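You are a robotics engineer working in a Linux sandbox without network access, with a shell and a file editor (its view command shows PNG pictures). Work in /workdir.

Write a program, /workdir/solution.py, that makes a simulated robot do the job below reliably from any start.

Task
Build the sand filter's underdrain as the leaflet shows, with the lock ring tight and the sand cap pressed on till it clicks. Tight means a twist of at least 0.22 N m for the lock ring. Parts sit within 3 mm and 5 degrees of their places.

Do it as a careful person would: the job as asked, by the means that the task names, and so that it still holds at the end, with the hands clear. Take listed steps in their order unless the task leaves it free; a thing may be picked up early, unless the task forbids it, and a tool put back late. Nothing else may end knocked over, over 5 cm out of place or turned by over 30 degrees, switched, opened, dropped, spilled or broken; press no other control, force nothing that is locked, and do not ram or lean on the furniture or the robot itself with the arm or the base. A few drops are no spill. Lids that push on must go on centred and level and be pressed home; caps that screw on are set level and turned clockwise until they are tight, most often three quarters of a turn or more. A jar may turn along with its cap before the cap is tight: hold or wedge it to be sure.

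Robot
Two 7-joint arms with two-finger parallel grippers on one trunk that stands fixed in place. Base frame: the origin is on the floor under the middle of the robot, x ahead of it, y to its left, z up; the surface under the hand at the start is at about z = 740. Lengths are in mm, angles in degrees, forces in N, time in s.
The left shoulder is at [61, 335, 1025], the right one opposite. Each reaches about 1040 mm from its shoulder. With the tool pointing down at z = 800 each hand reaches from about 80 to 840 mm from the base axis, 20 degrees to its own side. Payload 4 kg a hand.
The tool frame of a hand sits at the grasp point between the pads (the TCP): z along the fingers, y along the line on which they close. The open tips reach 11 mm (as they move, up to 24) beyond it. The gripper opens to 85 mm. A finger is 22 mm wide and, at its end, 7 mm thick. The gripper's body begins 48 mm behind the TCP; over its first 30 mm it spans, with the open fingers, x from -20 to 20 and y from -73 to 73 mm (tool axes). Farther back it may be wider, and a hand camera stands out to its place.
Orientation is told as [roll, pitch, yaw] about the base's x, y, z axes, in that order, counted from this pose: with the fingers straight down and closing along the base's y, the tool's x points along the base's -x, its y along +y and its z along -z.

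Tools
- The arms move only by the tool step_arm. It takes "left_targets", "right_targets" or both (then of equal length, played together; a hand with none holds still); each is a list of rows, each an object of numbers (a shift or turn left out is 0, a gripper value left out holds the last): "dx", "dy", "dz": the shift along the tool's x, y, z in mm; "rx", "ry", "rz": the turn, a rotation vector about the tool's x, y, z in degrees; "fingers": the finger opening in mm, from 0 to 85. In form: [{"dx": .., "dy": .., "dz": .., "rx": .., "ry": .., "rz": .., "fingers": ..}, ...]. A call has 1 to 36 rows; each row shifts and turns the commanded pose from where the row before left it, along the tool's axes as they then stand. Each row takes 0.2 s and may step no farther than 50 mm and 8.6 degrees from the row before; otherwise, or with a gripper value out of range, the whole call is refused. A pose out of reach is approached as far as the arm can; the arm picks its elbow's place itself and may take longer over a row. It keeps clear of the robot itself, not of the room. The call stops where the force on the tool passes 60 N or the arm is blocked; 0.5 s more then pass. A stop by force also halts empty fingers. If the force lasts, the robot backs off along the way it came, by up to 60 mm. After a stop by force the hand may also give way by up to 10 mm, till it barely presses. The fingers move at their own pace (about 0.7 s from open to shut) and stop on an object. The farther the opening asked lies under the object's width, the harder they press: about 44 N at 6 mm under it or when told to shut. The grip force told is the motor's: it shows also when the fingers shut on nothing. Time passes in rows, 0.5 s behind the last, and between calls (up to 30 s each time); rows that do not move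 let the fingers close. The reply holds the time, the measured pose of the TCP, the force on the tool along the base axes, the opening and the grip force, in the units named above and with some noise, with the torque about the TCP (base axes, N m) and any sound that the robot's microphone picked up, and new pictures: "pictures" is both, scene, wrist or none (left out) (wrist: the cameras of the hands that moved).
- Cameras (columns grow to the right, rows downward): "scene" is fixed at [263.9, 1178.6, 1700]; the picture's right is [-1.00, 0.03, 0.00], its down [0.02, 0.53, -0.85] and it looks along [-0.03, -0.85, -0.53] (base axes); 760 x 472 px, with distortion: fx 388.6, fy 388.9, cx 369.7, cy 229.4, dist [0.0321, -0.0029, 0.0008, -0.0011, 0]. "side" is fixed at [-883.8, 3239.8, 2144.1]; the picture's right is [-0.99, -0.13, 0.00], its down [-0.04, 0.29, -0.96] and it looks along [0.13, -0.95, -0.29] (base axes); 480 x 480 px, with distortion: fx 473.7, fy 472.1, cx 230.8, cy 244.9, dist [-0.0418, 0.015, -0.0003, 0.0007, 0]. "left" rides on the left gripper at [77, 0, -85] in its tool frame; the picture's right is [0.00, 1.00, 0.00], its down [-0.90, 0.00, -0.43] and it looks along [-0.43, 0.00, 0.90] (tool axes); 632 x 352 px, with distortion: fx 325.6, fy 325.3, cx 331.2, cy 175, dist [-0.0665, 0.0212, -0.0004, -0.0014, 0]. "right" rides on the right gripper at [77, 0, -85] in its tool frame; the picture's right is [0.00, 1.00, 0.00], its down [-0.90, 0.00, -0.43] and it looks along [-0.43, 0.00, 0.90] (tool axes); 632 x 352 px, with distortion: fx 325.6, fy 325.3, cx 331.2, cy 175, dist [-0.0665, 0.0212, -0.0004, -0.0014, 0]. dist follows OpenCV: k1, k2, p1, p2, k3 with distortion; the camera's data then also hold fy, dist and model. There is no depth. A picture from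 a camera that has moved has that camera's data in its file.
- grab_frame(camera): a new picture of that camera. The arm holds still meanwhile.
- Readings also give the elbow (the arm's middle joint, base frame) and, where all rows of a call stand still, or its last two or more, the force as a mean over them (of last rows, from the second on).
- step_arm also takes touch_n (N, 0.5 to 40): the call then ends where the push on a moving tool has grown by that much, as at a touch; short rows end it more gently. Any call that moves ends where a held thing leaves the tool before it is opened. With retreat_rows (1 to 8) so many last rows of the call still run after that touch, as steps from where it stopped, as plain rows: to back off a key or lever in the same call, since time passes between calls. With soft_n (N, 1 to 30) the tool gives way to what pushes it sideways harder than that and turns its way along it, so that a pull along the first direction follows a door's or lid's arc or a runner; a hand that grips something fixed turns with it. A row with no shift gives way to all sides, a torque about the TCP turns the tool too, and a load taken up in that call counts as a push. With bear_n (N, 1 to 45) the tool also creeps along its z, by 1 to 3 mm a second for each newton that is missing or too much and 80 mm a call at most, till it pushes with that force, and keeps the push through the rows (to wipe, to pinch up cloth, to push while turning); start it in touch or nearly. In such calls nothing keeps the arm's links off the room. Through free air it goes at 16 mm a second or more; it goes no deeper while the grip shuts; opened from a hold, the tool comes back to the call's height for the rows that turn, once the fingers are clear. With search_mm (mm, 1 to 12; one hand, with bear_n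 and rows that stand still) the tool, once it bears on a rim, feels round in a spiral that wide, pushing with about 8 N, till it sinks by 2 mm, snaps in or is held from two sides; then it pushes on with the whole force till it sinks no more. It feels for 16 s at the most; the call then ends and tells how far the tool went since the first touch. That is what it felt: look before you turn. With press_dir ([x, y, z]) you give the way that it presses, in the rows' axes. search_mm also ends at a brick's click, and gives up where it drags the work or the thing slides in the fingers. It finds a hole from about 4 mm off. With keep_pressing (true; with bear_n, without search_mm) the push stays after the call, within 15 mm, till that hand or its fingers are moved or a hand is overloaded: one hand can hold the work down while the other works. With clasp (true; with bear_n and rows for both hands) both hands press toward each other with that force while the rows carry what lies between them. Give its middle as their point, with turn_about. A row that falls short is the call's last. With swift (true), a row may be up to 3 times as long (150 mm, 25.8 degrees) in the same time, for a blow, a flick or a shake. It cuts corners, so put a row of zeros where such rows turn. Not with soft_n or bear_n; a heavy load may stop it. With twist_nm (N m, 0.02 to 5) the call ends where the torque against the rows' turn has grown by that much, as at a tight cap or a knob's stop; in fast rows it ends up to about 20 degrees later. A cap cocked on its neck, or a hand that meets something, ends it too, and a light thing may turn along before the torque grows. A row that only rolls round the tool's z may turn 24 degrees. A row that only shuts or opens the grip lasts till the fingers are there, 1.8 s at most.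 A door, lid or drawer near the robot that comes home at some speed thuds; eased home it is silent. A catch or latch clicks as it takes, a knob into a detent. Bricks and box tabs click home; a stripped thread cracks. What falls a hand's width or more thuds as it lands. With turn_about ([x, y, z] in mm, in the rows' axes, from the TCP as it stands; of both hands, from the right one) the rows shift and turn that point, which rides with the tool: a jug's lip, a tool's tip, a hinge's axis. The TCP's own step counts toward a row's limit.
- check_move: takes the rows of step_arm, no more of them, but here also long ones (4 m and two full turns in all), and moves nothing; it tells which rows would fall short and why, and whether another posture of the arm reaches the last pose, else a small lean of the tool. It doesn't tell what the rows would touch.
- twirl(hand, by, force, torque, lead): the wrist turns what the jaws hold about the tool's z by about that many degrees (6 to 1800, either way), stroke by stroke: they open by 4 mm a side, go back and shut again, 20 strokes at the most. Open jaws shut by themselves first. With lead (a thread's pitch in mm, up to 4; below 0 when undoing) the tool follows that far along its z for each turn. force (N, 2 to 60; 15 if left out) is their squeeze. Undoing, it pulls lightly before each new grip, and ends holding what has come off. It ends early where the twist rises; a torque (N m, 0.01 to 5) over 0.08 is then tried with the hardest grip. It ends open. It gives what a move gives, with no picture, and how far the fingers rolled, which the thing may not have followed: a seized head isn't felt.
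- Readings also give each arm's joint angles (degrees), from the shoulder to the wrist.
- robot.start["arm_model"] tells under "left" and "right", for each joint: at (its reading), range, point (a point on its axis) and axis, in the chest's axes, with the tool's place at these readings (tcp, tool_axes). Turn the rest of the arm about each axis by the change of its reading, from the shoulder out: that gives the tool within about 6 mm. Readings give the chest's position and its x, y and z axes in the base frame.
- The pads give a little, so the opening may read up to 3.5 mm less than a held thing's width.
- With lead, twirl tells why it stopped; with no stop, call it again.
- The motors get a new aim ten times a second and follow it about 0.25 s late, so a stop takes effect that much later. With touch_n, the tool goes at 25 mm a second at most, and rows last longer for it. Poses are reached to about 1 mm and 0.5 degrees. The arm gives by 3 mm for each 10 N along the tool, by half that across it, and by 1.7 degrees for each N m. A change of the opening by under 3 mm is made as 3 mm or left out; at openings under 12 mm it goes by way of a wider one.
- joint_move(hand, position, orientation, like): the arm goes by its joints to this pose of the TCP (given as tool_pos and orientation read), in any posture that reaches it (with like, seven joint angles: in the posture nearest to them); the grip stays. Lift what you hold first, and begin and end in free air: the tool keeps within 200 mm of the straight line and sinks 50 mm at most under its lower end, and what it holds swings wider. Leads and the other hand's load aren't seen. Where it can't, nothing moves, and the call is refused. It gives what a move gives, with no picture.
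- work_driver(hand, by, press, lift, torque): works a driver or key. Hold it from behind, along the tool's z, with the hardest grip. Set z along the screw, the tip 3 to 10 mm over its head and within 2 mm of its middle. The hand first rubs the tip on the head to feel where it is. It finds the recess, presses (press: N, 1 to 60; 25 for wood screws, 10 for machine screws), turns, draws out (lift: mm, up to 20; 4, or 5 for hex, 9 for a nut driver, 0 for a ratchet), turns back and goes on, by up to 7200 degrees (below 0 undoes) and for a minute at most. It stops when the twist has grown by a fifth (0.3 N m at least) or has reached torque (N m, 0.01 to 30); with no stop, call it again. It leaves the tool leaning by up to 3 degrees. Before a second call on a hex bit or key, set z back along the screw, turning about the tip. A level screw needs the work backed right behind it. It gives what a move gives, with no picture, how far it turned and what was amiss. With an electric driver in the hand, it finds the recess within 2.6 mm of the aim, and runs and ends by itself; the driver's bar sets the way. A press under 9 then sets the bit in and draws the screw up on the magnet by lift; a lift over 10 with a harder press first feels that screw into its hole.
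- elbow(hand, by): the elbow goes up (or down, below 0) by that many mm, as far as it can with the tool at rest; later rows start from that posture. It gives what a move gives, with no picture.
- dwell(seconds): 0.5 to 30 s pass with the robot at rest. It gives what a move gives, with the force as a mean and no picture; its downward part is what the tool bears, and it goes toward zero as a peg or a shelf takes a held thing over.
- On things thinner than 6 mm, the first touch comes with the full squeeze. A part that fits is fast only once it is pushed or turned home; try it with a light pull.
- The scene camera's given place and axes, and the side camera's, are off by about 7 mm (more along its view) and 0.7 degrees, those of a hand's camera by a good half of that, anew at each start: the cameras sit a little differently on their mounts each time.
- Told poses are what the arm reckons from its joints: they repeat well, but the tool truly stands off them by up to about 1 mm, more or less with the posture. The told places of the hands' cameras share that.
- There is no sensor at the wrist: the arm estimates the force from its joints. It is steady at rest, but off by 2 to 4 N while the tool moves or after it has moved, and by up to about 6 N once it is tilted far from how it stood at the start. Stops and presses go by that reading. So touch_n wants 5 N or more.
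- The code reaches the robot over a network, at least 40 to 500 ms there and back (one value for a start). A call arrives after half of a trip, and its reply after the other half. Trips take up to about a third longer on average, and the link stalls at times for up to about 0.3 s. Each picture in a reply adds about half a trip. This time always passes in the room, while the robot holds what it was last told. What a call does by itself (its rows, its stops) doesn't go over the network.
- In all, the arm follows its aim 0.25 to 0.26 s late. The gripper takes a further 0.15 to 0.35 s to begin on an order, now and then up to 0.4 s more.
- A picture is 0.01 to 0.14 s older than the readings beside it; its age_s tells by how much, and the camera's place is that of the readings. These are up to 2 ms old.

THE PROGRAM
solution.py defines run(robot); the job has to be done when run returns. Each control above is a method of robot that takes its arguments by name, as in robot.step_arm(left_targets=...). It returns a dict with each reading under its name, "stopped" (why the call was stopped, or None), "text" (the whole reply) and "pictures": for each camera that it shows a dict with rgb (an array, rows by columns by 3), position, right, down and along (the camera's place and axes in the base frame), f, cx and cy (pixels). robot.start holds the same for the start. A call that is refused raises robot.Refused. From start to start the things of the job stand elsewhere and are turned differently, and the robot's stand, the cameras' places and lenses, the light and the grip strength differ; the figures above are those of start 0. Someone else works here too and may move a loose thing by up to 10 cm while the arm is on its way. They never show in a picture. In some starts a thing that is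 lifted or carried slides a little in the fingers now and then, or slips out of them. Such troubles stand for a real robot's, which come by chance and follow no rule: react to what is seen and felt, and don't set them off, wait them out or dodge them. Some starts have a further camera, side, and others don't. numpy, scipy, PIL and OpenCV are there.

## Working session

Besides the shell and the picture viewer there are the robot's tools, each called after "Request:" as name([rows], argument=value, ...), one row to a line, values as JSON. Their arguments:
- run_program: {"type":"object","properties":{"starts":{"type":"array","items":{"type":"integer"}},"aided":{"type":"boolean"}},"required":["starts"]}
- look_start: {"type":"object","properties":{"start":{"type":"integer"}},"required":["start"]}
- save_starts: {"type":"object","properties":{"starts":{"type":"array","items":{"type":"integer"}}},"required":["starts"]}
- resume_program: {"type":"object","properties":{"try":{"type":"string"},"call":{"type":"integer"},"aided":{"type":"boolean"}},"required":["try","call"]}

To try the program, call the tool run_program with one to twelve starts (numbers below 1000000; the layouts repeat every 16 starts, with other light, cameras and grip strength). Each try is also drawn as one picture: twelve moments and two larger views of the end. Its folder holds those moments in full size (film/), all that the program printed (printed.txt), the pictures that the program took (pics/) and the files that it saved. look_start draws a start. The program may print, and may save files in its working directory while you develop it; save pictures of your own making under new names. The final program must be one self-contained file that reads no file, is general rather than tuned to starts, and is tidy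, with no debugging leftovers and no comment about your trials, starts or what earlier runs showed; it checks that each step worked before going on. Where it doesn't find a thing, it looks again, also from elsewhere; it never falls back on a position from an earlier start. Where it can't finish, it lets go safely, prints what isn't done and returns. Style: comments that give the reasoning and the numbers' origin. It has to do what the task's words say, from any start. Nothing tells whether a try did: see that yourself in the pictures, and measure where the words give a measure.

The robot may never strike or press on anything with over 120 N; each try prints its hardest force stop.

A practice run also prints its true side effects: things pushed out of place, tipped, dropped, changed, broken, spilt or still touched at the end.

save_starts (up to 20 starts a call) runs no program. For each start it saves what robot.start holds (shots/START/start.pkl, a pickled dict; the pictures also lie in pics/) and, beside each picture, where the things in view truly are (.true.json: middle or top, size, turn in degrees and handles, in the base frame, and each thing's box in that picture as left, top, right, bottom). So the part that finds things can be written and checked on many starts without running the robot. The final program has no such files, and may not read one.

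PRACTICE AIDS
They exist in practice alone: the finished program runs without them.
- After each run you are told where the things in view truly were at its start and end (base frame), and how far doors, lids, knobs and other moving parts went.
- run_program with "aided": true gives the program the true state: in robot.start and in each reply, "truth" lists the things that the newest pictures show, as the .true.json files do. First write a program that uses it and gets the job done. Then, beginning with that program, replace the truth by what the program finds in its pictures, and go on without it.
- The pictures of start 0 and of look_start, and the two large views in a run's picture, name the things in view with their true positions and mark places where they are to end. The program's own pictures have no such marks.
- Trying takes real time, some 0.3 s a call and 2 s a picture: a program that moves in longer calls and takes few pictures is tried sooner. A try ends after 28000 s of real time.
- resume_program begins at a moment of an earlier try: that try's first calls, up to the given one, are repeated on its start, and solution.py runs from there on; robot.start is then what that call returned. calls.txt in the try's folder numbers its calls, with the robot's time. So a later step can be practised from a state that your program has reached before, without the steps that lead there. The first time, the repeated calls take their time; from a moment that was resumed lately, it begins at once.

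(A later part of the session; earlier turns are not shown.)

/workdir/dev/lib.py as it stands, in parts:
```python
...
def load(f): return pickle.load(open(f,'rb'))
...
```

```bash
cd /workdir && cat src/70_hands.py
```

```text
# ---------------------------------------------------------------------------
# Moving about, finding things, picking them up and setting them down.
# ---------------------------------------------------------------------------

class Hands:
    """Both arms, of which one works at a time."""

    def __init__(self, robot):
        self.robot = robot
        self.arms = self.left, self.right = Arm(robot, "left"), Arm(robot, "right")
        self.world = World()
        self.working = None

    def travel(self, arm, target, fingers=None, but=()):
        """Take the hand to a pose by the lowest way that clears everything."""
        points = self.world.obstacles(but=(arm.held, *but))
        opening = max(arm.opening, fingers or 0)
        # Things are known to a few mm, so 20 is ample; near its ends a way can't be clearer than they are.
        wanted = min(20, *(clearance(arm, p, opening, points) - 1 for p in (arm.aim, target)))
        for other_way in (False, True):
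            best = (-1, None)
            for height in np.arange(min(arm.aim[2, 3], target[2, 3]), max(1130, arm.aim[2, 3] + 1), 25):
                route = arm.route(target, height, other_way)
                halves = [blend(a, b, 0.5) for a, b in zip([arm.aim] + route, route)]
                gap = min(clearance(arm, p, opening, points) for p in route + halves)
                if gap > best[0]:
                    best = gap, route
                if gap >= wanted:
                    break
            stop = arm.follow(best[1] + [target], fingers)
            if stop:
                raise Setback("%s hand: %s" % (arm.side, stop))
            if arm.is_at(target, 5, 3):
                return
            arm.raise_elbow()
        raise Setback("the %s hand can't get there" % arm.side)

    def park(self, arm):
        """Out of the other arm's way and above the leaflet's height."""
        place = pose((330, arm.sign * 520, self.world.table + 330), arm.aim[:3, :3])
        if norm(arm.aim[:3, 3] - place[:3, 3]) > 10:
            yaw = lean_and_yaw(arm.aim[:3, :3])[1]
            turned = [pose(place[:3, 3], tool_axes(yaw + d)) for d in (0, 30, -30, 60, -60)]
            self.travel(arm, next(p for p in turned if abs(arm.twist(p)) < 155))
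            arm.raise_elbow()

    def overview(self, arm):
        """Pictures of this arm's half of the table, from higher than anything on it."""
        pictures = []
        for x, y, pitch in ((500, 60, -8), (300, 130, 6), (330, 420, 6), (540, 400, -10), (400, 250, -3)):
            place = pose((x, arm.sign * y, self.world.table + 360), tool_axes(0 if y < 200 else arm.sign * 40, pitch))
            self.travel(arm, place, fingers=85)
            pictures.append(arm.look())
        return pictures

    def survey(self):
        pictures = {}
        self.park(self.right)
        for arm in self.arms:
            pictures[arm] = self.overview(arm)
            self.park(arm)
        everything = pictures[self.left] + pictures[self.right]
        self.world.map_table(everything)
        self.world.map_leaflet(everything)
        for picture in everything:
            self.world.observe(picture)
        return pictures

    def calibrate(self, arm, pictures):
        """Look at a cluster of parts from all round, leaning both ways, and solve for the camera's mount."""
        parts = [t.middle for t in self.world.others(None) if t.kind in PARTS and t.kind is not PIPE]
        points = self.world.obstacles()
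        spots = [np.array([x, arm.sign * y, self.world.table]) for x in range(420, 621, 40) for y in range(60, 341, 40)]
        spots.sort(key=lambda s: -sum(np.exp(-(norm(p - s) / 150) ** 2) for p in parts))
        for spot in spots[:12:4]:
            for twist, pitch in ((140, 0), (85, -28), (30, 20), (-30, -25), (-85, 20), (-140, -5)):
                yaw = heading(spot - arm.shoulder) + 180 - twist
                for distance in range(130, 331, 25):
                    view = backed(pose(spot, tool_axes(yaw, pitch)), distance)
                    if arm.reaches(view) and clearance(arm, view, 85, points) >= 35:
                        self.travel(arm, view, fingers=85)
                        pictures.append(arm.look())
                        break
            if self.world.calibrate(arm, pictures):
                return self.park(arm)
        raise Setback("the %s camera's mount couldn't be measured" % arm.side)

    def prepare(self):
        pictures = self.survey()
        for arm in self.arms:
            self.calibrate(arm, pictures[arm])
        everything = pictures[self.left][:5] + pictures[self.right][:5]
        self.world.border = None
        self.world.map_table(everything)
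        self.world.map_leaflet(everything)
        for arm in self.arms:
            for picture in pictures[arm]:
                self.world.observe(picture)

    def use(self, arm):
        if self.working not in (None, arm):
            self.park(self.working)
        self.working = arm
        self.world.set_table(arm.table)
        return arm

    def look(self, arm):
        picture = arm.look()
        self.world.observe(picture, skip=[arm.held])
        return picture

    def best_grasp(self, thing, arms=None, max_lean=90):
        """The most upright grasp that is in reach and clear of the other things, or None."""
        points = self.world.obstacles(but=[thing])
        points = points[np.linalg.norm(points[:, :2] - thing.middle[:2], axis=1) < 330]
        best = None
        for lean, tool in grasps(thing, self.world.table):
            for arm in (arms or self.arms) if lean <= max_lean else ():
                twist = abs(arm.twist(tool))
                if twist > 160 or not (arm.reaches(tool) and arm.reaches(viewpoint(tool))):
                    continue
                cost = 2 * lean + 0.02 * twist + 0.2 * max(twist - 120, 0) + 6 * (arm is not self.working)
                for play in (16, 8):            # how much wider than the thing the fingers come down
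                    if best is None or cost < best.cost:
                        opening = thing.kind.width + play
                        gap = min(clearance(arm, p, opening, points) for p in (tool, backed(tool, 35), viewpoint(tool)))
                        total = cost + (16 - play) + 3 * max(12 - gap, 0)
                        if gap > 2 and (best is None or total < best.cost):
                            best = Grasp(total, arm, tool, opening)
        return best

    def pick(self, thing, grasp):
        arm, kind = self.use(grasp.arm), thing.kind
        planned, relative = thing.pose, inverse(thing.pose) @ grasp.tool
        log('PICK', kind.name, thing.middle, arm.side, 'cost', grasp.cost, 'rpy', np.round(to_rpy(grasp.tool[:3, :3])), 'twist', arm.twist(grasp.tool)) #D
        self.travel(arm, viewpoint(grasp.tool), fingers=grasp.opening)
        arm.raise_elbow()
        self.look(arm)
        change = inverse(planned) @ thing.pose
        if thing.doubt or norm(change[:3, 3]) > 10 or norm(turn_vector(change[:3, :3])) > 10:
            raise Setback("the %s isn't where it was" % kind.name)
        tool = thing.pose @ relative
        if arm.follow(straight(arm.aim, backed(tool, 45)) + straight(backed(tool, 45), tool, 15), touch_n=8):
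            raise Setback("the fingers met something on their way round the %s" % kind.name)
        if not arm.is_at(tool, 1.0, 1.0):
            arm.settle(tool, 0.8)
        # It may have been moved while the hand came down. This slanting view is less exact than
        # the one from above, so it serves as the reference for later views of the held thing.
        fit = refine([arm.look()], kind, thing.pose, (4, 2, 4, 0.3, 6, 2), arm.tool[:3, :3], self.world.others(thing))
        log('   at grasp', fit.support, fit.share, 'shift', (carry(fit.pose, kind.middle) - thing.middle) @ arm.tool[:3, :3], turn_vector(fit.pose[:3, :3] @ thing.pose[:3, :3].T) @ arm.tool[:3, :3], 'in tool', (inverse(arm.tool) @ thing.pose)[:3, 3], 'q', arm.joints) #D
        if fit.support < 0.55 or norm(carry(fit.pose, kind.middle) - thing.middle) > 4:
            raise Setback("the %s isn't between the fingers" % kind.name)
        arm.bias = inverse(thing.pose) @ fit.pose
        arm.set_fingers(kind.width - 11)
        log('   closed', arm.opening, arm.reply[arm.side + '_finger_force'], arm.force) #D
        if not kind.width - 6 < arm.opening < kind.width + 2:
            raise Setback("the fingers didn't close on the %s" % kind.name)
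        arm.hold(thing, thing.pose)
        self.expect(arm.nudge(Z * 25))
        return arm

    @staticmethod
    def expect(stop):
        if stop:
            raise Setback(stop)

    def check_grip(self, arm, picture):
        """See how the held thing sits now. Between flat pads it can only slide, or turn about the closing line."""
        thing, axes = arm.held, arm.tool[:3, :3]
        pinch = arm.tool @ pose(Z * (tip_reach(arm.opening) - 8))

        def fit_from(*motion):
            start = moved(thing.pose @ arm.bias, pinch, np.array(motion))
            fit = refine([picture], thing.kind, start, (4, 1, 4, 0.3, 6, 0.3), axes)
            return fit._replace(pose=fit.pose @ inverse(arm.bias))

        fit = fit_from(0, 0, 0, 0, 0, 0)
        if fit.support < 0.9:
            tried = [fit_from(0, 0, slide, 0, swivel, 0) for slide in (0, 3, 6, 10) for swivel in (0, -6, 6, -14, 14)]
            fit = max(tried, key=lambda f: f.support - 0.002 * norm(f.pose[:3, 3] - thing.pose[:3, 3]))
        d = inverse(arm.tool) @ fit.pose @ inverse(arm.grip) #D
        log('   grip', arm.grip[:3, 3], 'free', fit.support, fit.share, (carry(fit.pose, thing.kind.middle) - thing.middle) @ axes, turn_vector(d[:3, :3]), arm.opening) #D
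        if fit.support < 0.5:
            raise Setback("the %s isn't in the fingers as it was taken" % thing.kind.name)
        arm.hold(thing, fit.pose)

    def lower(self, arm, depth, touch=7):
        """Go down until the load is taken or depth is passed. Returns how far the tool got."""
        start = arm.tool[2, 3]
        stop = arm.nudge(-Z * depth, step=4, touch_n=touch)
        if stop and "changed by as much" not in stop:
            raise Setback(stop)
        return start - arm.tool[2, 3]

    def let_go(self, arm):
        thing, arm.held = arm.held, None
        arm.set_fingers(thing.kind.width + 14)
        self.expect(arm.follow(straight(arm.aim, backed(arm.aim, 45), 15)
                               + straight(backed(arm.aim, 45), arm.within_reach(viewpoint(arm.aim)))))

    def set_down(self, arm, at):
        thing = arm.held
        self.travel(arm, shifted(at, Z * 25) @ inverse(arm.grip))
        self.check_grip(arm, self.look(arm))
        if thing_clearance(thing.kind, at, self.world.obstacles(but=[thing])) < 4:
            raise Setback("the place for the %s is taken" % thing.kind.name)
        got = self.lower(arm, 30)
        log('   set down', got, thing.pose[:3, 3], 'wanted', at[:3, 3]) #D
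        thing.pose = shifted(thing.pose, Z * (at[2, 3] - thing.pose[2, 3]))
        self.let_go(arm)
        self.look(arm)

    def search(self):
        """Look for what is missing: first round where it was last seen, then over the whole table."""
        for thing in [t for t in self.world.things if t.doubt]:
            arm = self.use(min(self.arms, key=lambda a: abs(norm((thing.middle - a.shoulder)[:2]) - 450) + 150 * (a is not self.working)))
            toward = heading(thing.middle - arm.shoulder)
            for twist, pitch in ((100, 0), (-100, 0), (0, -15)):
                if thing.doubt:
                    axes = tool_axes(toward + 180 - twist, pitch)
                    place = np.append(thing.middle[:2], self.world.table + 300) + 70 * axes[:, 0]
                    self.travel(arm, arm.within_reach(pose(place, axes)), fingers=85)
                    self.look(arm)
        for arm in self.arms:
            if self.world.missing():
                for picture in self.overview(self.use(arm)):
                    self.world.observe(picture)
        if self.world.missing():
            raise Setback("not found: " + ", ".join(kind.name for kind in self.world.missing()))
```

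```bash
cd /workdir && cat src/80_job.py; cat dev/debug.py dev/build.sh dev/resume.sh dev/m_a.py dev/m_b.py dev/lib.py dev/ed.py dev/mont.py
```

```text
# ---------------------------------------------------------------------------
# The job.
# ---------------------------------------------------------------------------

STAR = 134.0                                    # from the hub's axis to the laterals' ends


def slots(hub):
    """The laterals' poses round a hub: knob inside the wall, collar outside, lying on the table."""
    return [hub @ pose(level(a) * (STAR - 50) + Z * 14, turn(Z * a) @ turn(Y * 90)) for a in range(0, 360, 45)]


def slot_tool(slot):
    """The tool pose that holds a lateral in a slot, with the camera over the hub."""
    return pose(slot[:3, 3] + Z * (tip_reach(LATERAL.width) - 11), tool_axes(heading(slot[:3, 2])))


class Job(Hands):
    def __init__(self, robot):
        super().__init__(robot)
        self.site = None                        # the hub's pose for the building

    def loose(self, *kinds):
        return [t for t in self.world.things if not t.built_in and t.kind in (kinds or PARTS)]

    def in_star(self, thing, centre):
        """In the way of a lateral or, if it is tall, of the hand that brings one."""
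        spare = 45 if thing.cloud[:, 2].max() > self.world.table + 40 else 12
        return np.linalg.norm(thing.cloud[:, :2] - centre[:2], axis=1).min() < STAR + spare

    def choose_site(self):
        """A place that both hands reach, with room for the laterals and the fewest things to be cleared off it."""
        world, hub = self.world, self.world.one(HUB)
        fixed = [t for t in world.things if t.kind not in PARTS]
        places = [np.array([x, y, world.table]) for x in range(380, 640, 10) for y in range(-200, 201, 10)]
        best = np.inf, None
        for place in places:
            # The highest that a hand gets is over the pipe's top, or holding the pipe over the hub.
            top = pose(place + Z * 270, DOWN)
            short = max(STAR + 10 - world.room_on_table(place), *(norm(arm.wrist(top)) - FARTHEST + 15 for arm in self.arms))
            if short > 40 or any(self.in_star(t, place) for t in fixed):
                continue
            cost = max(short, 0) + norm(place - hub.pose[:3, 3]) / 1000 + abs(place[0] - 500) / 500 + abs(place[1]) / 500
            for thing in self.loose():
                if thing is not hub and self.in_star(thing, place):
                    under_hub = thing_clearance(HUB, pose(place), thing.cloud) < 15
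                    cost += 2 if thing.kind is PIPE else 0.3 if thing.kind is LATERAL and not under_hub else 1
            if cost < best[0]:
                best = cost, place
        if best[1] is None:
            raise Setback("there is no room to build")
        # The last joint can't turn the camera toward the elbow, so no notch should point straight away from it.
        self.site = min((pose(best[1], turn(Z * yaw)) for yaw in range(0, 45, 3)),
                        key=lambda site: max(abs(self.left.twist(slot_tool(slot))) for slot in slots(site)))
        log('SITE', best[0], self.site[:3, 3], heading(self.site[:3, 0]), [round(self.left.twist(slot_tool(s))) for s in slots(self.site)]) #D

    def can_put(self, arm, thing, grip, at, points, gap):
        tool = at @ inverse(grip)
        return (arm.reaches(tool, 10) and arm.reaches(viewpoint(tool)) and abs(arm.twist(tool)) < 150
                and thing_clearance(thing.kind, at, points) >= gap
                and clearance(arm, tool, thing.kind.width + 14, points) >= gap / 2)

    def free_spot(self, arm, thing, grip):
        """The nearest pose off the site where a thing can be set down, and taken again from straight above."""
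        world, points = self.world, self.world.obstacles(but=[thing])
        places = [np.array([x, y, world.table]) for x in range(300, 801, 20) for y in range(-600, 601, 20)]
        places = [p for p in places if world.room_on_table(p) > thing.kind.size + 10 and norm(p - self.site[:3, 3]) > STAR]
        places.sort(key=lambda p: norm(p - thing.middle))
        yaw = heading(thing.axis if thing.tilt > 20 else thing.pose[:3, 0])
        for gap in (35, 20, 10):
            for place in places:
                near = points[np.abs(points[:, :2] - place[:2]).max(1) < 300]
                if np.linalg.norm(near[:, :2] - place[:2], axis=1).min(initial=300) < thing.kind.radius + gap:
                    continue
                for spin in (0, 30, -30, 60, -60, 90, -90, 135, -135, 180):
                    there = Thing(thing.kind, thing.kind.resting(place, thing.kind.tilts[0], yaw + spin))
                    again = next(grasps(there, world.table))[1]
                    if (not self.in_star(there, self.site[:3, 3] + unit(place - self.site[:3, 3]) * 15)
                            and self.can_put(arm, thing, grip, there.pose, near, gap)
                            and arm.reaches(again, 25) and (thing.tilt < 20 or abs(arm.twist(again)) < 140)):
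                        return there.pose
        raise Setback("there is no room to set the %s down" % thing.kind.name)

    def any_grasp(self, thing):
        grasp = self.best_grasp(thing)
        if grasp is None:
            raise Setback("the fingers can't get at the %s" % thing.kind.name)
        return grasp

    def relocate(self, thing):
        arm = self.pick(thing, self.any_grasp(thing))
        log('RELOCATE') #D
        self.set_down(arm, self.free_spot(arm, thing, arm.grip))

    def place_hub(self):
        hub = self.world.one(HUB)
        if self.site is None:
            self.choose_site()
        for thing in self.loose():
            if thing is not hub and self.in_star(thing, self.site[:3, 3]):
                if thing.kind is not LATERAL or thing_clearance(HUB, self.site, thing.cloud) < 12:
                    return self.relocate(thing)
        arm = self.pick(hub, self.any_grasp(hub))
        points = self.world.obstacles(but=[hub])
        poses = sorted((self.site @ pose(rotation=turn(Z * a)) for a in range(0, 360, 45)),
                       key=lambda p: norm(turn_vector(p[:3, :3] @ hub.pose[:3, :3].T)))
        poses = [p for p in poses if self.can_put(arm, hub, arm.grip, p, points, 8)]
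        self.set_down(arm, poses[0] if poses else self.free_spot(arm, hub, arm.grip))
        hub.built_in = bool(poses) and not hub.doubt and norm(hub.pose[:3, 3] - self.site[:3, 3]) < 10

    def find_hub(self, pictures):
        """Refit the hub, and with it all that is built in."""
        hub = self.world.one(HUB)
        fit = refine(pictures, HUB, hub.pose, others=self.world.others(hub))
        log('   hub', fit.support, fit.share, fit.pose[:3, 3], 'moved', fit.pose[:3, 3] - hub.pose[:3, 3], heading((inverse(hub.pose) @ fit.pose)[:3, 0])) #D
        if fit.support < 0.5:
            raise Setback("the hub isn't where it was")
        change = fit.pose @ inverse(hub.pose)
        for thing in self.world.things:
            if thing.built_in:
                thing.pose = change @ thing.pose
        return hub

    def add_lateral(self):
        world, hub = self.world, self.world.one(HUB)
        free = [n for n, slot in enumerate(slots(hub.pose))
                if not any(t.built_in and norm(t.middle - slot[:3, 3]) < 20 for t in world.all(LATERAL))]

        def blockers(n):
            slot = slots(hub.pose)[n]
            return [t for t in self.loose() if thing_clearance(LATERAL, slot, t.cloud) < 6
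                    or clearance(self.left, slot_tool(slot), LATERAL.width + 14, t.cloud) < 6]

        options = []
        for lateral in self.loose(LATERAL):
            for arm in self.arms:
                grasp = self.best_grasp(lateral, [arm], max_lean=0)
                for n in free if grasp else ():
                    tool = slot_tool(slots(hub.pose)[n])
                    if arm.reaches(viewpoint(tool)) and abs(arm.twist(tool)) < 168 and blockers(n) in ([], [lateral]):
                        cost = (grasp.cost + abs(arm.twist(tool) - arm.twist(grasp.tool)) / 60
                                - 30 * self.in_star(lateral, hub.middle))
                        options.append((cost, lateral, grasp, n))
        if not options:
            in_the_way = [t for n in free for t in blockers(n)]
            return self.relocate((in_the_way + self.loose(LATERAL))[0])
        _, lateral, grasp, n = min(options, key=lambda option: option[0])
        arm = self.pick(lateral, grasp)
        log('INSERT', n, 'twist', arm.twist(slot_tool(slots(hub.pose)[n]))) #D
        self.travel(arm, shifted(slot_tool(slots(hub.pose)[n]), Z * 40))
        picture = arm.look()
        self.check_grip(arm, picture)
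        slot = slots(self.find_hub([picture]).pose)[n]
        tool, out = slot @ inverse(arm.grip), slot[:3, 2]
        # The collar passes the wall first, 1.5 mm out; then it is moved in, so that the knob clears the wall too.
        arm.settle(shifted(tool, Z * 26 + out * 1.5))
        down = shifted(arm.aim, -Z * 9)
        stop = arm.follow(straight(arm.aim, down, 4) + [shifted(down, out * -1.7)] * 2, touch_n=7)
        log('   mid', stop, (lateral.middle - slot[:3, 3]) @ slot[:3, :3]) #D
        if not stop:
            self.lower(arm, 22)
        log('   down', (lateral.middle - slot[:3, 3]) @ slot[:3, :3], arm.force, arm.joints) #D
        if lateral.middle[2] > slot[2, 3] + 3:
            raise Setback("a lateral didn't go into its notch")
        lateral.built_in = True
        self.let_go(arm)
        picture = arm.look()
        slot = slots(self.find_hub([picture]).pose)[n]
        fit = refine([picture], LATERAL, slot, others=world.others(lateral))
        log('   seated', fit.support, fit.share, (fit.pose[:3, 3] - slot[:3, 3]) @ slot[:3, :3], angle_between(fit.pose[:3, 2], slot[:3, 2])) #D
        lateral.pose = fit.pose

    def thread_on(self, thing):
        """Bring a part over the spigot or the pipe and lower it as far as it goes."""
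        world, kind = self.world, thing.kind
        grasp = self.best_grasp(thing, max_lean=0)
        if grasp is None:
            return self.relocate(thing)
        arm = self.pick(thing, grasp)
        post = world.one(PIPE if world.one(PIPE).built_in else HUB)
        top = carry(post.pose, Z * post.kind.length)
        now = arm.twist(arm.tool)
        axes = min((tool_axes(yaw) for yaw in range(0, 360, 10)),
                   key=lambda r: abs(arm.twist(pose(top, r)) - np.clip(now, -100, 100)))
        over = pose(top - axes @ arm.grip[:3, 3], axes)
        log('THREAD', kind.name, top) #D
        self.travel(arm, over @ pose((-kind.radius - 18, 0, -22)))
        picture = arm.look()
        self.check_grip(arm, picture)
        if post.kind is HUB:
            fit = refine([picture], MOUTH, post.pose, reaches=(5, 3, 2, 1.5))
            log('   mouth', fit.support, fit.share, fit.pose[:3, 3], fit.pose[:3, 3] - post.pose[:3, 3]) #D
            post.pose = fit.pose
        else:
            fit = refine([picture], PIPE, post.pose, (5, 5, 0, 1, 1, 0), others=world.others(post))
            log('   pipe', fit.support, fit.share, fit.pose[:3, 3] - world.one(HUB).pose[:3, 3], fit.pose[:3, 2] * 175) #D
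            post.pose = fit.pose
        top = carry(post.pose, Z * post.kind.length)
        arm.settle(pose(top + Z * 5 - axes @ arm.grip[:3, 3], axes))
        self.lower(arm, thing.pose[2, 3] - world.table - (60 if kind is SEAL else kind.seat - 5))
        log('   lowered', thing.pose[:3, 3] - (*top[:2], world.table), 'seat', kind.seat, arm.force) #D
        return arm

    def add_part(self, thing):
        arm = self.thread_on(thing)
        if arm is not None:
            thing.built_in = True
            self.let_go(arm)
            arm.look()
            if thing.kind is SEAL:
                hub = self.world.one(HUB)
                opening = 37
                arm.go(pose(hub.pose[:3, 3] + Z * (72 + tip_reach(opening)), arm.aim[:3, :3]), fingers=opening)
                arm.settle(pose(hub.pose[:3, 3] + Z * (68 + tip_reach(opening)), arm.aim[:3, :3]))
                self.lower(arm, 30, 10)
                log('   pushed', arm.tool[2, 3] - tip_reach(arm.opening) - self.world.table, arm.opening) #D
                thing.pose = shifted(hub.pose, Z * SEAL.seat)
                arm.go(viewpoint(arm.aim))
                arm.look()

    def next_step(self):
        if self.world.missing():
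            return self.search()
        if self.loose(HUB):
            return self.place_hub()
        if self.loose(LATERAL):
            return self.add_lateral()
        return self.add_part(min(self.loose(), key=lambda t: PARTS.index(t.kind)))

    def recover(self):
        arm = self.working
        if arm.held is not None:
            raise RuntimeError("holding")
        arm.go(backed(arm.aim, 60))
        self.look(arm)

    def build(self, until=None):
        setbacks = 0
        while self.loose(*until) and setbacks < 5:
            try:
                self.next_step()
            except Setback as why:
                log('SETBACK', why) #D
                setbacks += 1
                self.recover()


# ---- dev only: logging
import pickle as _pk, time as _tm
np.set_printoptions(precision=2,suppress=True,linewidth=170)
_N=[0]; _JOB=[None]
_LOG=open('log.txt','w',buffering=1) if __name__!='solution' or True else None
def log(*a): print('[%.0f]'%max(x.reply['clock'] for x in _JOB[0].arms) if _JOB[0] else '',*[round(float(v),2) if isinstance(v,(float,np.floating)) else v for v in a],file=_LOG)
_look=Arm.look
def _look2(self):
    p=_look(self); _N[0]+=1; p.n=_N[0]
    w=_JOB[0].world
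    d={k:v for k,v in p.data.items() if k!='rgb'}
    cv2.imwrite('p%03d.png'%p.n,np.asarray(p.data['rgb'])[:,:,::-1])
    _pk.dump(dict(data=d,tool=p.tool,opening=self.opening,mount=None if self.mount is GIVEN_MOUNT else self.mount,table=w.table,border=w.border,side=self.side,
        things=[(t.kind.name,t.pose,t.built_in,t.doubt,t is self.held) for t in w.things]),open('p%03d.pkl'%p.n,'wb'))
    log('  pic',p.n,self.side,self.tool[:3,3])
    return p
Arm.look=_look2
_follow=Arm.follow
def _follow2(self,poses,fingers=None,**o):
    r=_follow(self,poses,fingers,**o)
    known=('left','right','chest','clock','stopped in')
    extra=[l for l in self.reply['text'].split('\n') if not l.startswith(known) or 'short' in l]
    if r and 'changed by as much' not in r: extra.append(r)
    if extra: log('   follow',self.side,o,self.tool[:3,3],'F',self.force,'open',self.opening,' | '.join(extra)[:330])
    return r
Arm.follow=_follow2
_call=Arm.call
def _call2(self,c,**a):
    r=_call(self,c,**a)
    log('   call',c,a,self.tool[:3,3],self.joints,'F',self.force,' | '.join(l for l in r['text'].split('\n') if not l.startswith(('left','right','chest','clock')))[:500]); return r
Arm.call=_call2
_init=Job.__init__
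_C=[0]
class _Count:
    def __init__(s,r): s.r=r
    def __getattr__(s,k):
        v=getattr(s.r,k)
        if k in('start','Refused'): return v
        def f(*a,**b):
            _C[0]+=1; return v(*a,**b)
        return f
def _init2(self,robot): _init(self,_Count(robot)); _JOB[0]=self
Job.__init__=_init2
def dump_world(w):
    for t in w.things: log('    ',t.kind.name,t.middle,'tilt',angle_between(t.axis,Z),'yaw',heading(t.axis if t.kind is LATERAL else t.pose[:3,0]),'doubt',t.doubt)
def save_state(job,name):
    w=job.world; extra={k:v for k,v in job.__dict__.items() if k not in ('robot','arms','left','right','world','working')}
    _pk.dump(dict(table=w.table,border=w.border,things=[(t.kind.name,{k:v for k,v in t.__dict__.items() if k!='kind'}) for t in w.things],
      extra=extra,working=job.working and job.working.side,n=_N[0],arms=[(a.mount,getattr(a,'table',740),a.aim,(a.grip,a.bias),w.things.index(a.held) if a.held else None) for a in job.arms]),open(name+'.state','wb'))
    log('STATE',name,'calls',_C[0])
def load_state(job,s):
    K={k.name:k for k in PARTS+(HOLDER,LEAFLET)}; w=job.world; w.table,w.border=s['table'],s['border']; w.things=[]
    for n,d in s['things']: t=Thing(K[n],None); t.__dict__.update(d); w.things.append(t)
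    for a,(m,t,aim,g,h) in zip(job.arms,s['arms']): a.mount,a.table,a.aim,(a.grip,a.bias),a.held=m,t,aim,g if isinstance(g,tuple) else (g,np.eye(4)),None if h is None else w.things[h]
    job.__dict__.update(s['extra']); job.working=s['working'] and getattr(job,s['working']); _N[0]=s['n']
#!/bin/bash
# build.sh [main file]  -> dev build with logging
cd /workdir; cat src/*.py dev/debug.py ${1:-/dev/null} > solution.py; python3 -c "import solution" && rm -f log.txt && wc -l solution.py
#!/bin/bash
# resume.sh runs/NNN_startS/name.state main.py : dev build whose RESUME(robot) gives the Job at that state
cd /workdir; python3 - "$1" > /tmp/res.py <<'PY'
import sys,base64,pickle
am=pickle.load(open('/workdir/shots/0/start.pkl','rb'))['arm_model']
print("import base64 as _b64\n_S=%r\n_AM=%r"%(base64.b64encode(open(sys.argv[1],'rb').read()),am))
print("def RESUME(robot):\n    robot.start.setdefault('arm_model',_AM); j=Job(robot); load_state(j,_pk.loads(_b64.b64decode(_S))); return j")
PY
cat $2 >> /tmp/res.py; dev/build.sh /tmp/res.py
def run(robot):
    import traceback
    j=Job(robot)
    try:
        j.prepare(); dump_world(j.world); save_state(j,'prep')
        j.build((HUB,LATERAL)); save_state(j,'lat')
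        j.build((COVER,SEAL)); save_state(j,'seal')
    except Exception: print(traceback.format_exc()[-900:]); log(traceback.format_exc())
def txt(r): return ' | '.join(l for l in r['text'].split('\n') if not l.startswith(('chest','clock','left_j','left_el','right_j','right_el')))
def run(robot):
    import traceback
    j=RESUME(robot)
    try:
        j.build((SEAL,)); save_state(j,'seal')
        arm=j.thread_on(j.world.one(LOCK)); arm.look(); save_state(j,'lock')
        for k in range(10):
            r=arm.follow([arm.aim@pose(rotation=turn(Z*8*(i+1))) for i in range(3)] if k%5<9 else [], bear_n=6, twist_nm=0.15)
            log(k,r,arm.tool[:3,3],to_rpy(arm.tool[:3,:3])[2],arm.force,arm.reply[arm.side+'_torque'],arm.joints[6])
            if k%3==2: arm.look()
        log(txt(arm.reply))
    except Exception: print(traceback.format_exc()[-900:]); log(traceback.format_exc())
import pickle,json,glob,time,sys,os
for _f in sorted(glob.glob('/workdir/src/*.py')): exec(compile(open(_f).read(),_f,'exec'))
np.set_printoptions(precision=2,suppress=True,linewidth=160)
PAL=np.array([(255,255,255),(200,150,170),(30,30,30),(0,0,255),(0,140,255),(0,230,230),(0,200,0),(255,60,0),(120,110,50),(90,0,90)],np.uint8)
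def load(f): return pickle.load(open(f,'rb'))
def start_pic(s,h):
    st=load(f'/workdir/shots/{s}/start.pkl')
    return Picture(st['pictures'][h],pose(st[h+'_tool_pos'],from_rpy(*st[h+'_orientation'])),st[h+'_opening'],GIVEN_MOUNT)
def overlay(p,items,sc=1,cls=False):
    im=PAL[p.classes] if cls else np.ascontiguousarray(p.data['rgb'][:,:,::-1])
    im=cv2.resize(im,None,fx=sc,fy=sc,interpolation=cv2.INTER_CUBIC)
    for k,at in items:
        e=p.edges(k,at,2)
        for q,o in zip(p.project(e.points),e.offset): cv2.circle(im,tuple(np.round((q+.5)*sc-.5).astype(int).tolist()),0 if sc<2 else 1,(0,255,255) if abs(o)<1 else (255,0,255),-1)
    return im
def grid(ims,cols,f='/tmp/a.png'):
    ims=list(ims)
    while len(ims)%cols: ims.append(ims[0]*0)
    cv2.imwrite(f,np.vstack([np.hstack(ims[i:i+cols]) for i in range(0,len(ims),cols)]))
def log(*a): pass
KINDS={k.name:k for k in PARTS+(HOLDER,LEAFLET)}
def rpic(run,n,mount=None):
    "picture n of a run, and the World as it stood before it"
    f='/workdir/runs/%s/p%03d'%(run,n); d=load(f+'.pkl'); data=dict(d['data'],rgb=cv2.imread(f+'.png')[:,:,::-1].copy())
    p=Picture(data,d['tool'],d['opening'],mount if mount is not None else GIVEN_MOUNT if d['mount'] is None else d['mount']); p.side=d['side']; p.n=n; p.opening=d['opening']; p.mount=d['mount']
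    w=World(); w.table,w.border=d['table'],d['border']; w.held=None
    for n_,at,b,dd,h in d['things']:
        t=Thing(KINDS[n_],at); t.built_in,t.doubt=b,dd; w.things.append(t)
        if h: w.held=t
    return p,w
def zoom(p,kind,at,sc=5,others=(),g=0.7,pad=8,centre=None,half=None,dots=True):
    px=p.project(carry(at,kind.mesh.points)); lo=px.min(0)-pad; hi=px.max(0)+pad
    if half: c=p.project(carry(at,[kind.middle if centre is None else centre]))[0]; lo,hi=c-half,c+half
    lo=np.floor(lo).astype(int); sz=(np.array([2*half]*2) if half else np.ceil(hi).astype(int)-lo)
    im=np.ascontiguousarray(p.data['rgb'][:,:,::-1]); im=cut(im,lo,sz[::-1]); im=(255*(im/255.)**g).astype(np.uint8)
    im=cv2.resize(im,None,fx=sc,fy=sc,interpolation=cv2.INTER_CUBIC)
    e=p.edges(kind,at,2,others)
    if dots:
        for q,o,w_,c in zip(p.project(e.points),e.offset,e.weight,e.contour): cv2.circle(im,tuple(np.round((q-lo+.5)*sc-.5).astype(int).tolist()),1,((0,255,255) if c else (0,255,0)) if abs(o)<1 and w_>.3 else (255,0,255),-1)
    return im
def sub(f,a,b):
    f='/workdir/'+f; s=open(f).read(); assert s.count(a)==1,(f,s.count(a),a); open(f,'w').write(s.replace(a,b))
def between(f,a,b,new):
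    "replace from the start of a up to (not including) b"
    f='/workdir/'+f; s=open(f).read(); assert s.count(a)==1,(f,s.count(a),a); i=s.index(a); j=s.index(b,i+1) if b else len(s); open(f,'w').write(s[:i]+new+s[j:])
import sys,cv2,numpy as np
# mont.py out cols scale x0,y0,x1,y1 files...
out,cols,sc,box=sys.argv[1],int(sys.argv[2]),float(sys.argv[3]),sys.argv[4]
ims=[]
for f in sys.argv[5:]:
    i=cv2.imread(f)
    if box!='-':
        x0,y0,x1,y1=map(int,box.split(',')); i=i[y0:y1,x0:x1]
    import os
    g=float(os.environ.get('G',1)); i=(255*(i/255.)**g).astype(np.uint8)
    i=cv2.resize(i,None,fx=sc,fy=sc,interpolation=cv2.INTER_CUBIC if sc>1 else cv2.INTER_AREA)
    if ims and i.shape!=ims[0].shape: i=cv2.resize(i,ims[0].shape[1::-1])
    cv2.putText(i,f.split('/')[-1][:-4],(3,13),0,0.45,(0,255,255),1); ims.append(i)
while len(ims)%cols: ims.append(ims[0]*0)
cv2.imwrite(out,np.vstack([np.hstack(ims[i:i+cols]) for i in range(0,len(ims),cols)]))
```

```bash
cd /workdir && cat runs/014_start3/log.txt | cut -c1-330; ls runs/014_start3 runs/014_start3/film; cat runs/014_start3/printed.txt | head -30; cat shots/3/pics/000_scene.true.json | python3 -c "
import json,sys
d=json.load(sys.stdin)
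print(json.dumps(d)[:3000])"
```

```text
[478] PICK sealing ring [ 378.84 -361.99  744.18] right cost 6.03 rpy [  0.  -0. 180.] twist -1.29
[484]   pic 82 right [ 358.3 -341.9  837.6]
[488]   pic 83 right [ 379.6 -340.5  766.8]
[488]    at grasp 0.91 0.77 shift [-0.27  0.04  1.61] [-0.02 -1.3  -0.  ] in tool [ 0.3  19.24 26.27] q [-7.6, 33.4, -6.9, 130.0, 11.8, 17.2, -9.6]
[490]    closed 10.1 24.5 [ 0.4 -0.2  2. ]
[491] THREAD sealing ring [521.15  88.23 804.59]
[494]   pic 84 right [475.5  76.2 851.7]
[494]    grip [ 0.09 19.5  26.67] free 0.86 0.63 [-1.07 -0.2   4.34] [ 0.03  0.82 -0.  ] 10.1
[494]    mouth 1.0 1.0 [520.6   88.71 740.59] [-0.8   0.29  0.  ]
[496]      settle [-0.18 -0.25 -0.9 ]
[497]      settle [-0.18  0.25  0.8 ]
[498]      settle [ 0.02  0.25 -0.1 ]
[500]    lowered [-0.07  0.24 60.42] seat 37.8 [-1.  -2.1  4.7]
[503]   pic 85 right [492.9  90.8 901. ]
[506]      settle [-0.3   0.81 -0.15]
[507]      settle [ 0.    0.41 -0.15]
[508]      settle [ 0.1  -0.59 -0.25]
[508]      settle [-0.2  -0.29  0.35]
[510]    pushed 60.7 37.7
[512]   pic 86 right [504.6  75.6 894. ]
[512] STATE seal calls 24
[512] PICK lock ring [ 592.34 -118.28  748.43] right cost 0.14 rpy [   0.   -0. -165.] twist 7.2
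[515]   pic 87 right [ 572.1 -123.4  833.6]
[520]   pic 88 right [ 593.3 -118.3  764.4]
[520]    at grasp 0.88 1.0 shift [-0.71 -0.18  2.01] [-0.04 -1.03 -0.  ] in tool [ 0.27 -0.65 23.96] q [15.7, 53.7, -11.1, 77.4, 11.7, 50.1, -15.0]
[522]    closed 55.2 24.1 [-1.  -0.8  2.5]
[522] THREAD lock ring [520.35  88.52 804.59]
[525]   pic 89 right [485.8  59.4 850.1]
[525]    grip [-0.33  0.   24.47] free 0.9 0.82 [ 0.54 -0.2  -0.23] [-0.01  0.04  0.  ] 55.2
[525]    mouth 0.21 1.0 [520.05  88.89 740.59] [-0.55  0.18  0.  ]
[527]      settle [ 0.04 -0.34  0.53]
[528]      settle [-0.16  0.06 -0.47]
[530]    lowered [ 0.23  0.21 63.83] seat 45.3 [-0.1 -0.2  1.4]
[530]   pic 90 right [519.9  88.8 828.5]
[530] STATE lock calls 36
[531] 0 None [520.2  88.7 828.3] -164.3 [-0.8 -1.2  6.8] [0.04, -0.16, 0.08] -32.8
[533] 1 None [520.1  88.7 828. ] 172.0 [-0.7 -0.1  3.9] [-0.18, -0.15, -0.03] -53.4
[535]    follow right {'bear_n': 6, 'twist_nm': 0.15} [519.4  88.5 823.3] F [ 0.3 -0.5  1.7] open 55.2 stopped in row 3 (right hand): the torque grew by the amount asked; the commanded pose is now the measured one
[535] 2 stopped in row 3 (right hand): the torque grew by the amount asked; the commanded pose is now the measured one [519.4  88.5 823.3] 149.8 [ 0.3 -0.5  1.7] [0.22, 0.15, 0.13] -72.7
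[535]   pic 91 right [519.4  88.5 823.3]
[537] 3 None [520.1  89.3 822. ] 125.5 [-0.2 -2.8  2.1] [0.34, -0.08, 0.09] -93.8
[538] 4 None [520.   88.6 820.7] 101.5 [ 0.9 -0.3  4.3] [-0.24, 0.2, 0.22] -114.7
[540] 5 None [519.7  88.7 820.5] 77.6 [0.2 0.1 6.1] [-0.26, 0.26, 0.24] -135.6
[540]   pic 92 right [519.7  88.7 820.5]
[541] 6 None [519.   89.3 820.4] 53.6 [-1.2  0.4  4.5] [-0.38, -0.17, 0.31] -156.5
[543] 7 None [520.   88.8 819.5] 29.5 [-1.1 -0.8  4.6] [0.08, -0.11, 0.32] -176.4
[544]    follow right {'bear_n': 6, 'twist_nm': 0.15} [478.   80.4 791.2] F [ 0.6 -0.3  6. ] open 53.5 right hand out of reach, approached as far as the arm can: row 3 (row 3: joint 7 at its end (1 is at the shoulder); short by 0.0 mm and 5.0 degrees) | stops so far: 1, the hardest at 60 N | stopped in row 3 (right hand): the fo
[544] 8 stopped in row 3 (right hand): the force on the tool passed its limit at 60 N (the readings are from after the stop); the commanded pose is now the measured one [478.   80.4 791.2] 15.1 [ 0.6 -0.3  6. ] [0.14, 0.04, 0.31] -176.3
[544]   pic 93 right [478.   80.4 791.2]
[546]    follow right {'bear_n': 6, 'twist_nm': 0.15} [477.9  80.5 791.2] F [-0.1 -0.6  5.4] open 53.5 right hand out of reach, approached as far as the arm can: row 1 (row 1: joint 7 at its end (1 is at the shoulder); short by 0.0 mm and 8.0 degrees) | stops so far: 1, the hardest at 60 N
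[546] 9 None [477.9  80.5 791.2] 15.0 [-0.1 -0.6  5.4] [0.17, 0.07, 0.35] -176.1
[546] left_tool_pos: [329.6, 519.9, 1069.8] | left_orientation: [0.0, 0.1, 150.0] | left_force: [0.2, -1.4, 0.1] | left_torque: [0.35, 0.13, -0.04] | left_opening: 66.0 | left_finger_force: 0.1 | right_tool_pos: [477.9, 80.5, 791.2] | right_orientation: [-2.3, 6.8, 15.0] | right_force: [-0.1, -0.6, 5.4] | right_torque: [0.17, 0.
runs/014_start3:
calls.txt
film
film.png
lock.state
log.txt
p082.pkl
p082.png
p083.pkl
p083.png
p084.pkl
p084.png
p085.pkl
p085.png
p086.pkl
p086.png
p087.pkl
p087.png
p088.pkl
p088.png
p089.pkl
p089.png
p090.pkl
p090.png
p091.pkl
p091.png
p092.pkl
p092.png
p093.pkl
p093.png
pics
printed.txt
seal.state
solution.py

runs/014_start3/film:
00_474s.png
01_474s.png
02_500s.png
03_500s.png
04_500s.png
05_500s.png
06_527s.png
07_527s.png
08_527s.png
09_527s.png
10_546s.png
11_546s.png
{"time_s": 0.0, "things": [{"name": "filter hub", "centre": [606.0, 113.0, 772.0], "size": [90.0, 90.0, 64.0], "yaw": -104.0, "tilt": 0, "foot_top_z": [740.0, 804.0], "box": [643, 155, 655, 164]}, {"name": "slotted lateral", "centre": [336.0, 166.0, 754.0], "size": [100.0, 28.0, 28.0], "yaw": -167.0, "tilt": 0, "foot_top_z": [740.0, 768.0], "box": [610, 157, 622, 161]}, {"name": "slotted lateral", "centre": [756.0, 300.0, 754.0], "size": [100.0, 28.0, 28.0], "yaw": 149.0, "tilt": 0, "foot_top_z": [740.0, 768.0]}, {"name": "slotted lateral", "centre": [397.0, 282.0, 754.0], "size": [100.0, 28.0, 28.0], "yaw": -63.0, "tilt": 0, "foot_top_z": [740.0, 768.0], "box": [615, 154, 624, 159]}, {"name": "slotted lateral", "centre": [356.0, 8.0, 754.0], "size": [100.0, 28.0, 28.0], "yaw": -96.0, "tilt": 0, "foot_top_z": [740.0, 768.0]}, {"name": "slotted lateral", "centre": [301.0, 296.0, 754.0], "size":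 [100.0, 28.0, 28.0], "yaw": -49.0, "tilt": 0, "foot_top_z": [740.0, 768.0]}, {"name": "slotted lateral", "centre": [606.0, 426.0, 754.0], "size": [100.0, 28.0, 28.0], "yaw": -6.0, "tilt": 0, "foot_top_z": [740.0, 768.0], "box": [632, 152, 644, 155]}, {"name": "slotted lateral", "centre": [450.0, 81.0, 754.0], "size": [100.0, 28.0, 28.0], "yaw": 129.0, "tilt": 0, "foot_top_z": [740.0, 768.0], "box": [626, 159, 638, 164]}, {"name": "slotted lateral", "centre": [529.0, 315.0, 754.0], "size": [100.0, 28.0, 28.0], "yaw": -46.0, "tilt": 0, "foot_top_z": [740.0, 768.0], "box": [628, 153, 639, 158]}, {"name": "hub cover", "centre": [487.0, -104.0, 747.0], "size": [89.0, 89.0, 14.0], "yaw": -168.0, "tilt": 0, "foot_top_z": [740.0, 754.0], "box": [638, 166, 648, 170]}, {"name": "standpipe", "centre": [487.0, -455.0, 827.0], "size": [33.0, 33.0, 175.0], "yaw": 102.0, "tilt": 0, "foot_top_z": [740.0, 915.0], "box": [656, 157, 663, 179]}, {"name": "diffuser basket", "centre": [601.0, -262.0, 756.0], "size": [58.0, 57.0, 32.0], "yaw": 101.0, "tilt": 0, "foot_top_z": [740.0, 772.0], "box": [660, 169, 668, 174]}, {"name": "diffuser shield", "centre": [306.0, -123.0, 746.0], "size": [58.0, 58.0, 12.0], "yaw": 94.0, "tilt": 0, "foot_top_z": [740.0, 752.0]}, {"name": "lock ring", "centre": [594.0, -118.0, 748.0], "size": [56.0, 56.0, 16.0], "yaw": -97.0, "tilt": 0, "foot_top_z": [740.0, 756.0]}, {"name": "sand cap", "centre": [463.0, -200.0, 751.0], "size": [33.0, 33.0, 23.0], "yaw": -58.0, "tilt": 0, "foot_top_z": [740.0, 763.0]}, {"name": "leaflet", "centre": [808.0, 0.0, 873.0], "size": [420.0, 193.0, 265.0], "yaw": -85.0, "tilt": 0, "foot_top_z": [740.0, 1005.0], "box": [657, 132, 702, 172]}]}
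```

```bash
cd /workdir && export OMP_NUM_THREADS=1 && G=0.8 python3 dev/mont.py /tmp/a.png 2 1.25 - runs/014_start3/p084.png runs/014_start3/p085.png runs/014_start3/p086.png runs/014_start3/p089.png runs/014_start3/p091.png runs/014_start3/p092.png; grep -h -o '"name": "sealing ring"[^}]*' shots/*/pics/*.true.json | head -3; ls start0/pics
```

```text
"name": "sealing ring", "centre": [512.0, -150.0, 744.0], "size": [50.0, 50.0, 8.0], "yaw": 33.0, "tilt": 0, "foot_top_z": [740.0, 748.0], "box": [131, 117, 169, 152]
"name": "sealing ring", "centre": [512.0, -150.0, 744.0], "size": [50.0, 50.0, 8.0], "yaw": 33.0, "tilt": 0, "foot_top_z": [740.0, 748.0], "box": [433, 123, 471, 161]
"name": "sealing ring", "centre": [512.0, -150.0, 744.0], "size": [50.0, 50.0, 8.0], "yaw": 33.0, "tilt": 0, "foot_top_z": [740.0, 748.0], "box": [293, 250, 305, 258]
000_left.json
000_left.png
000_right.json
000_right.png
000_scene.json
000_scene.png
000_side.json
000_side.png
```

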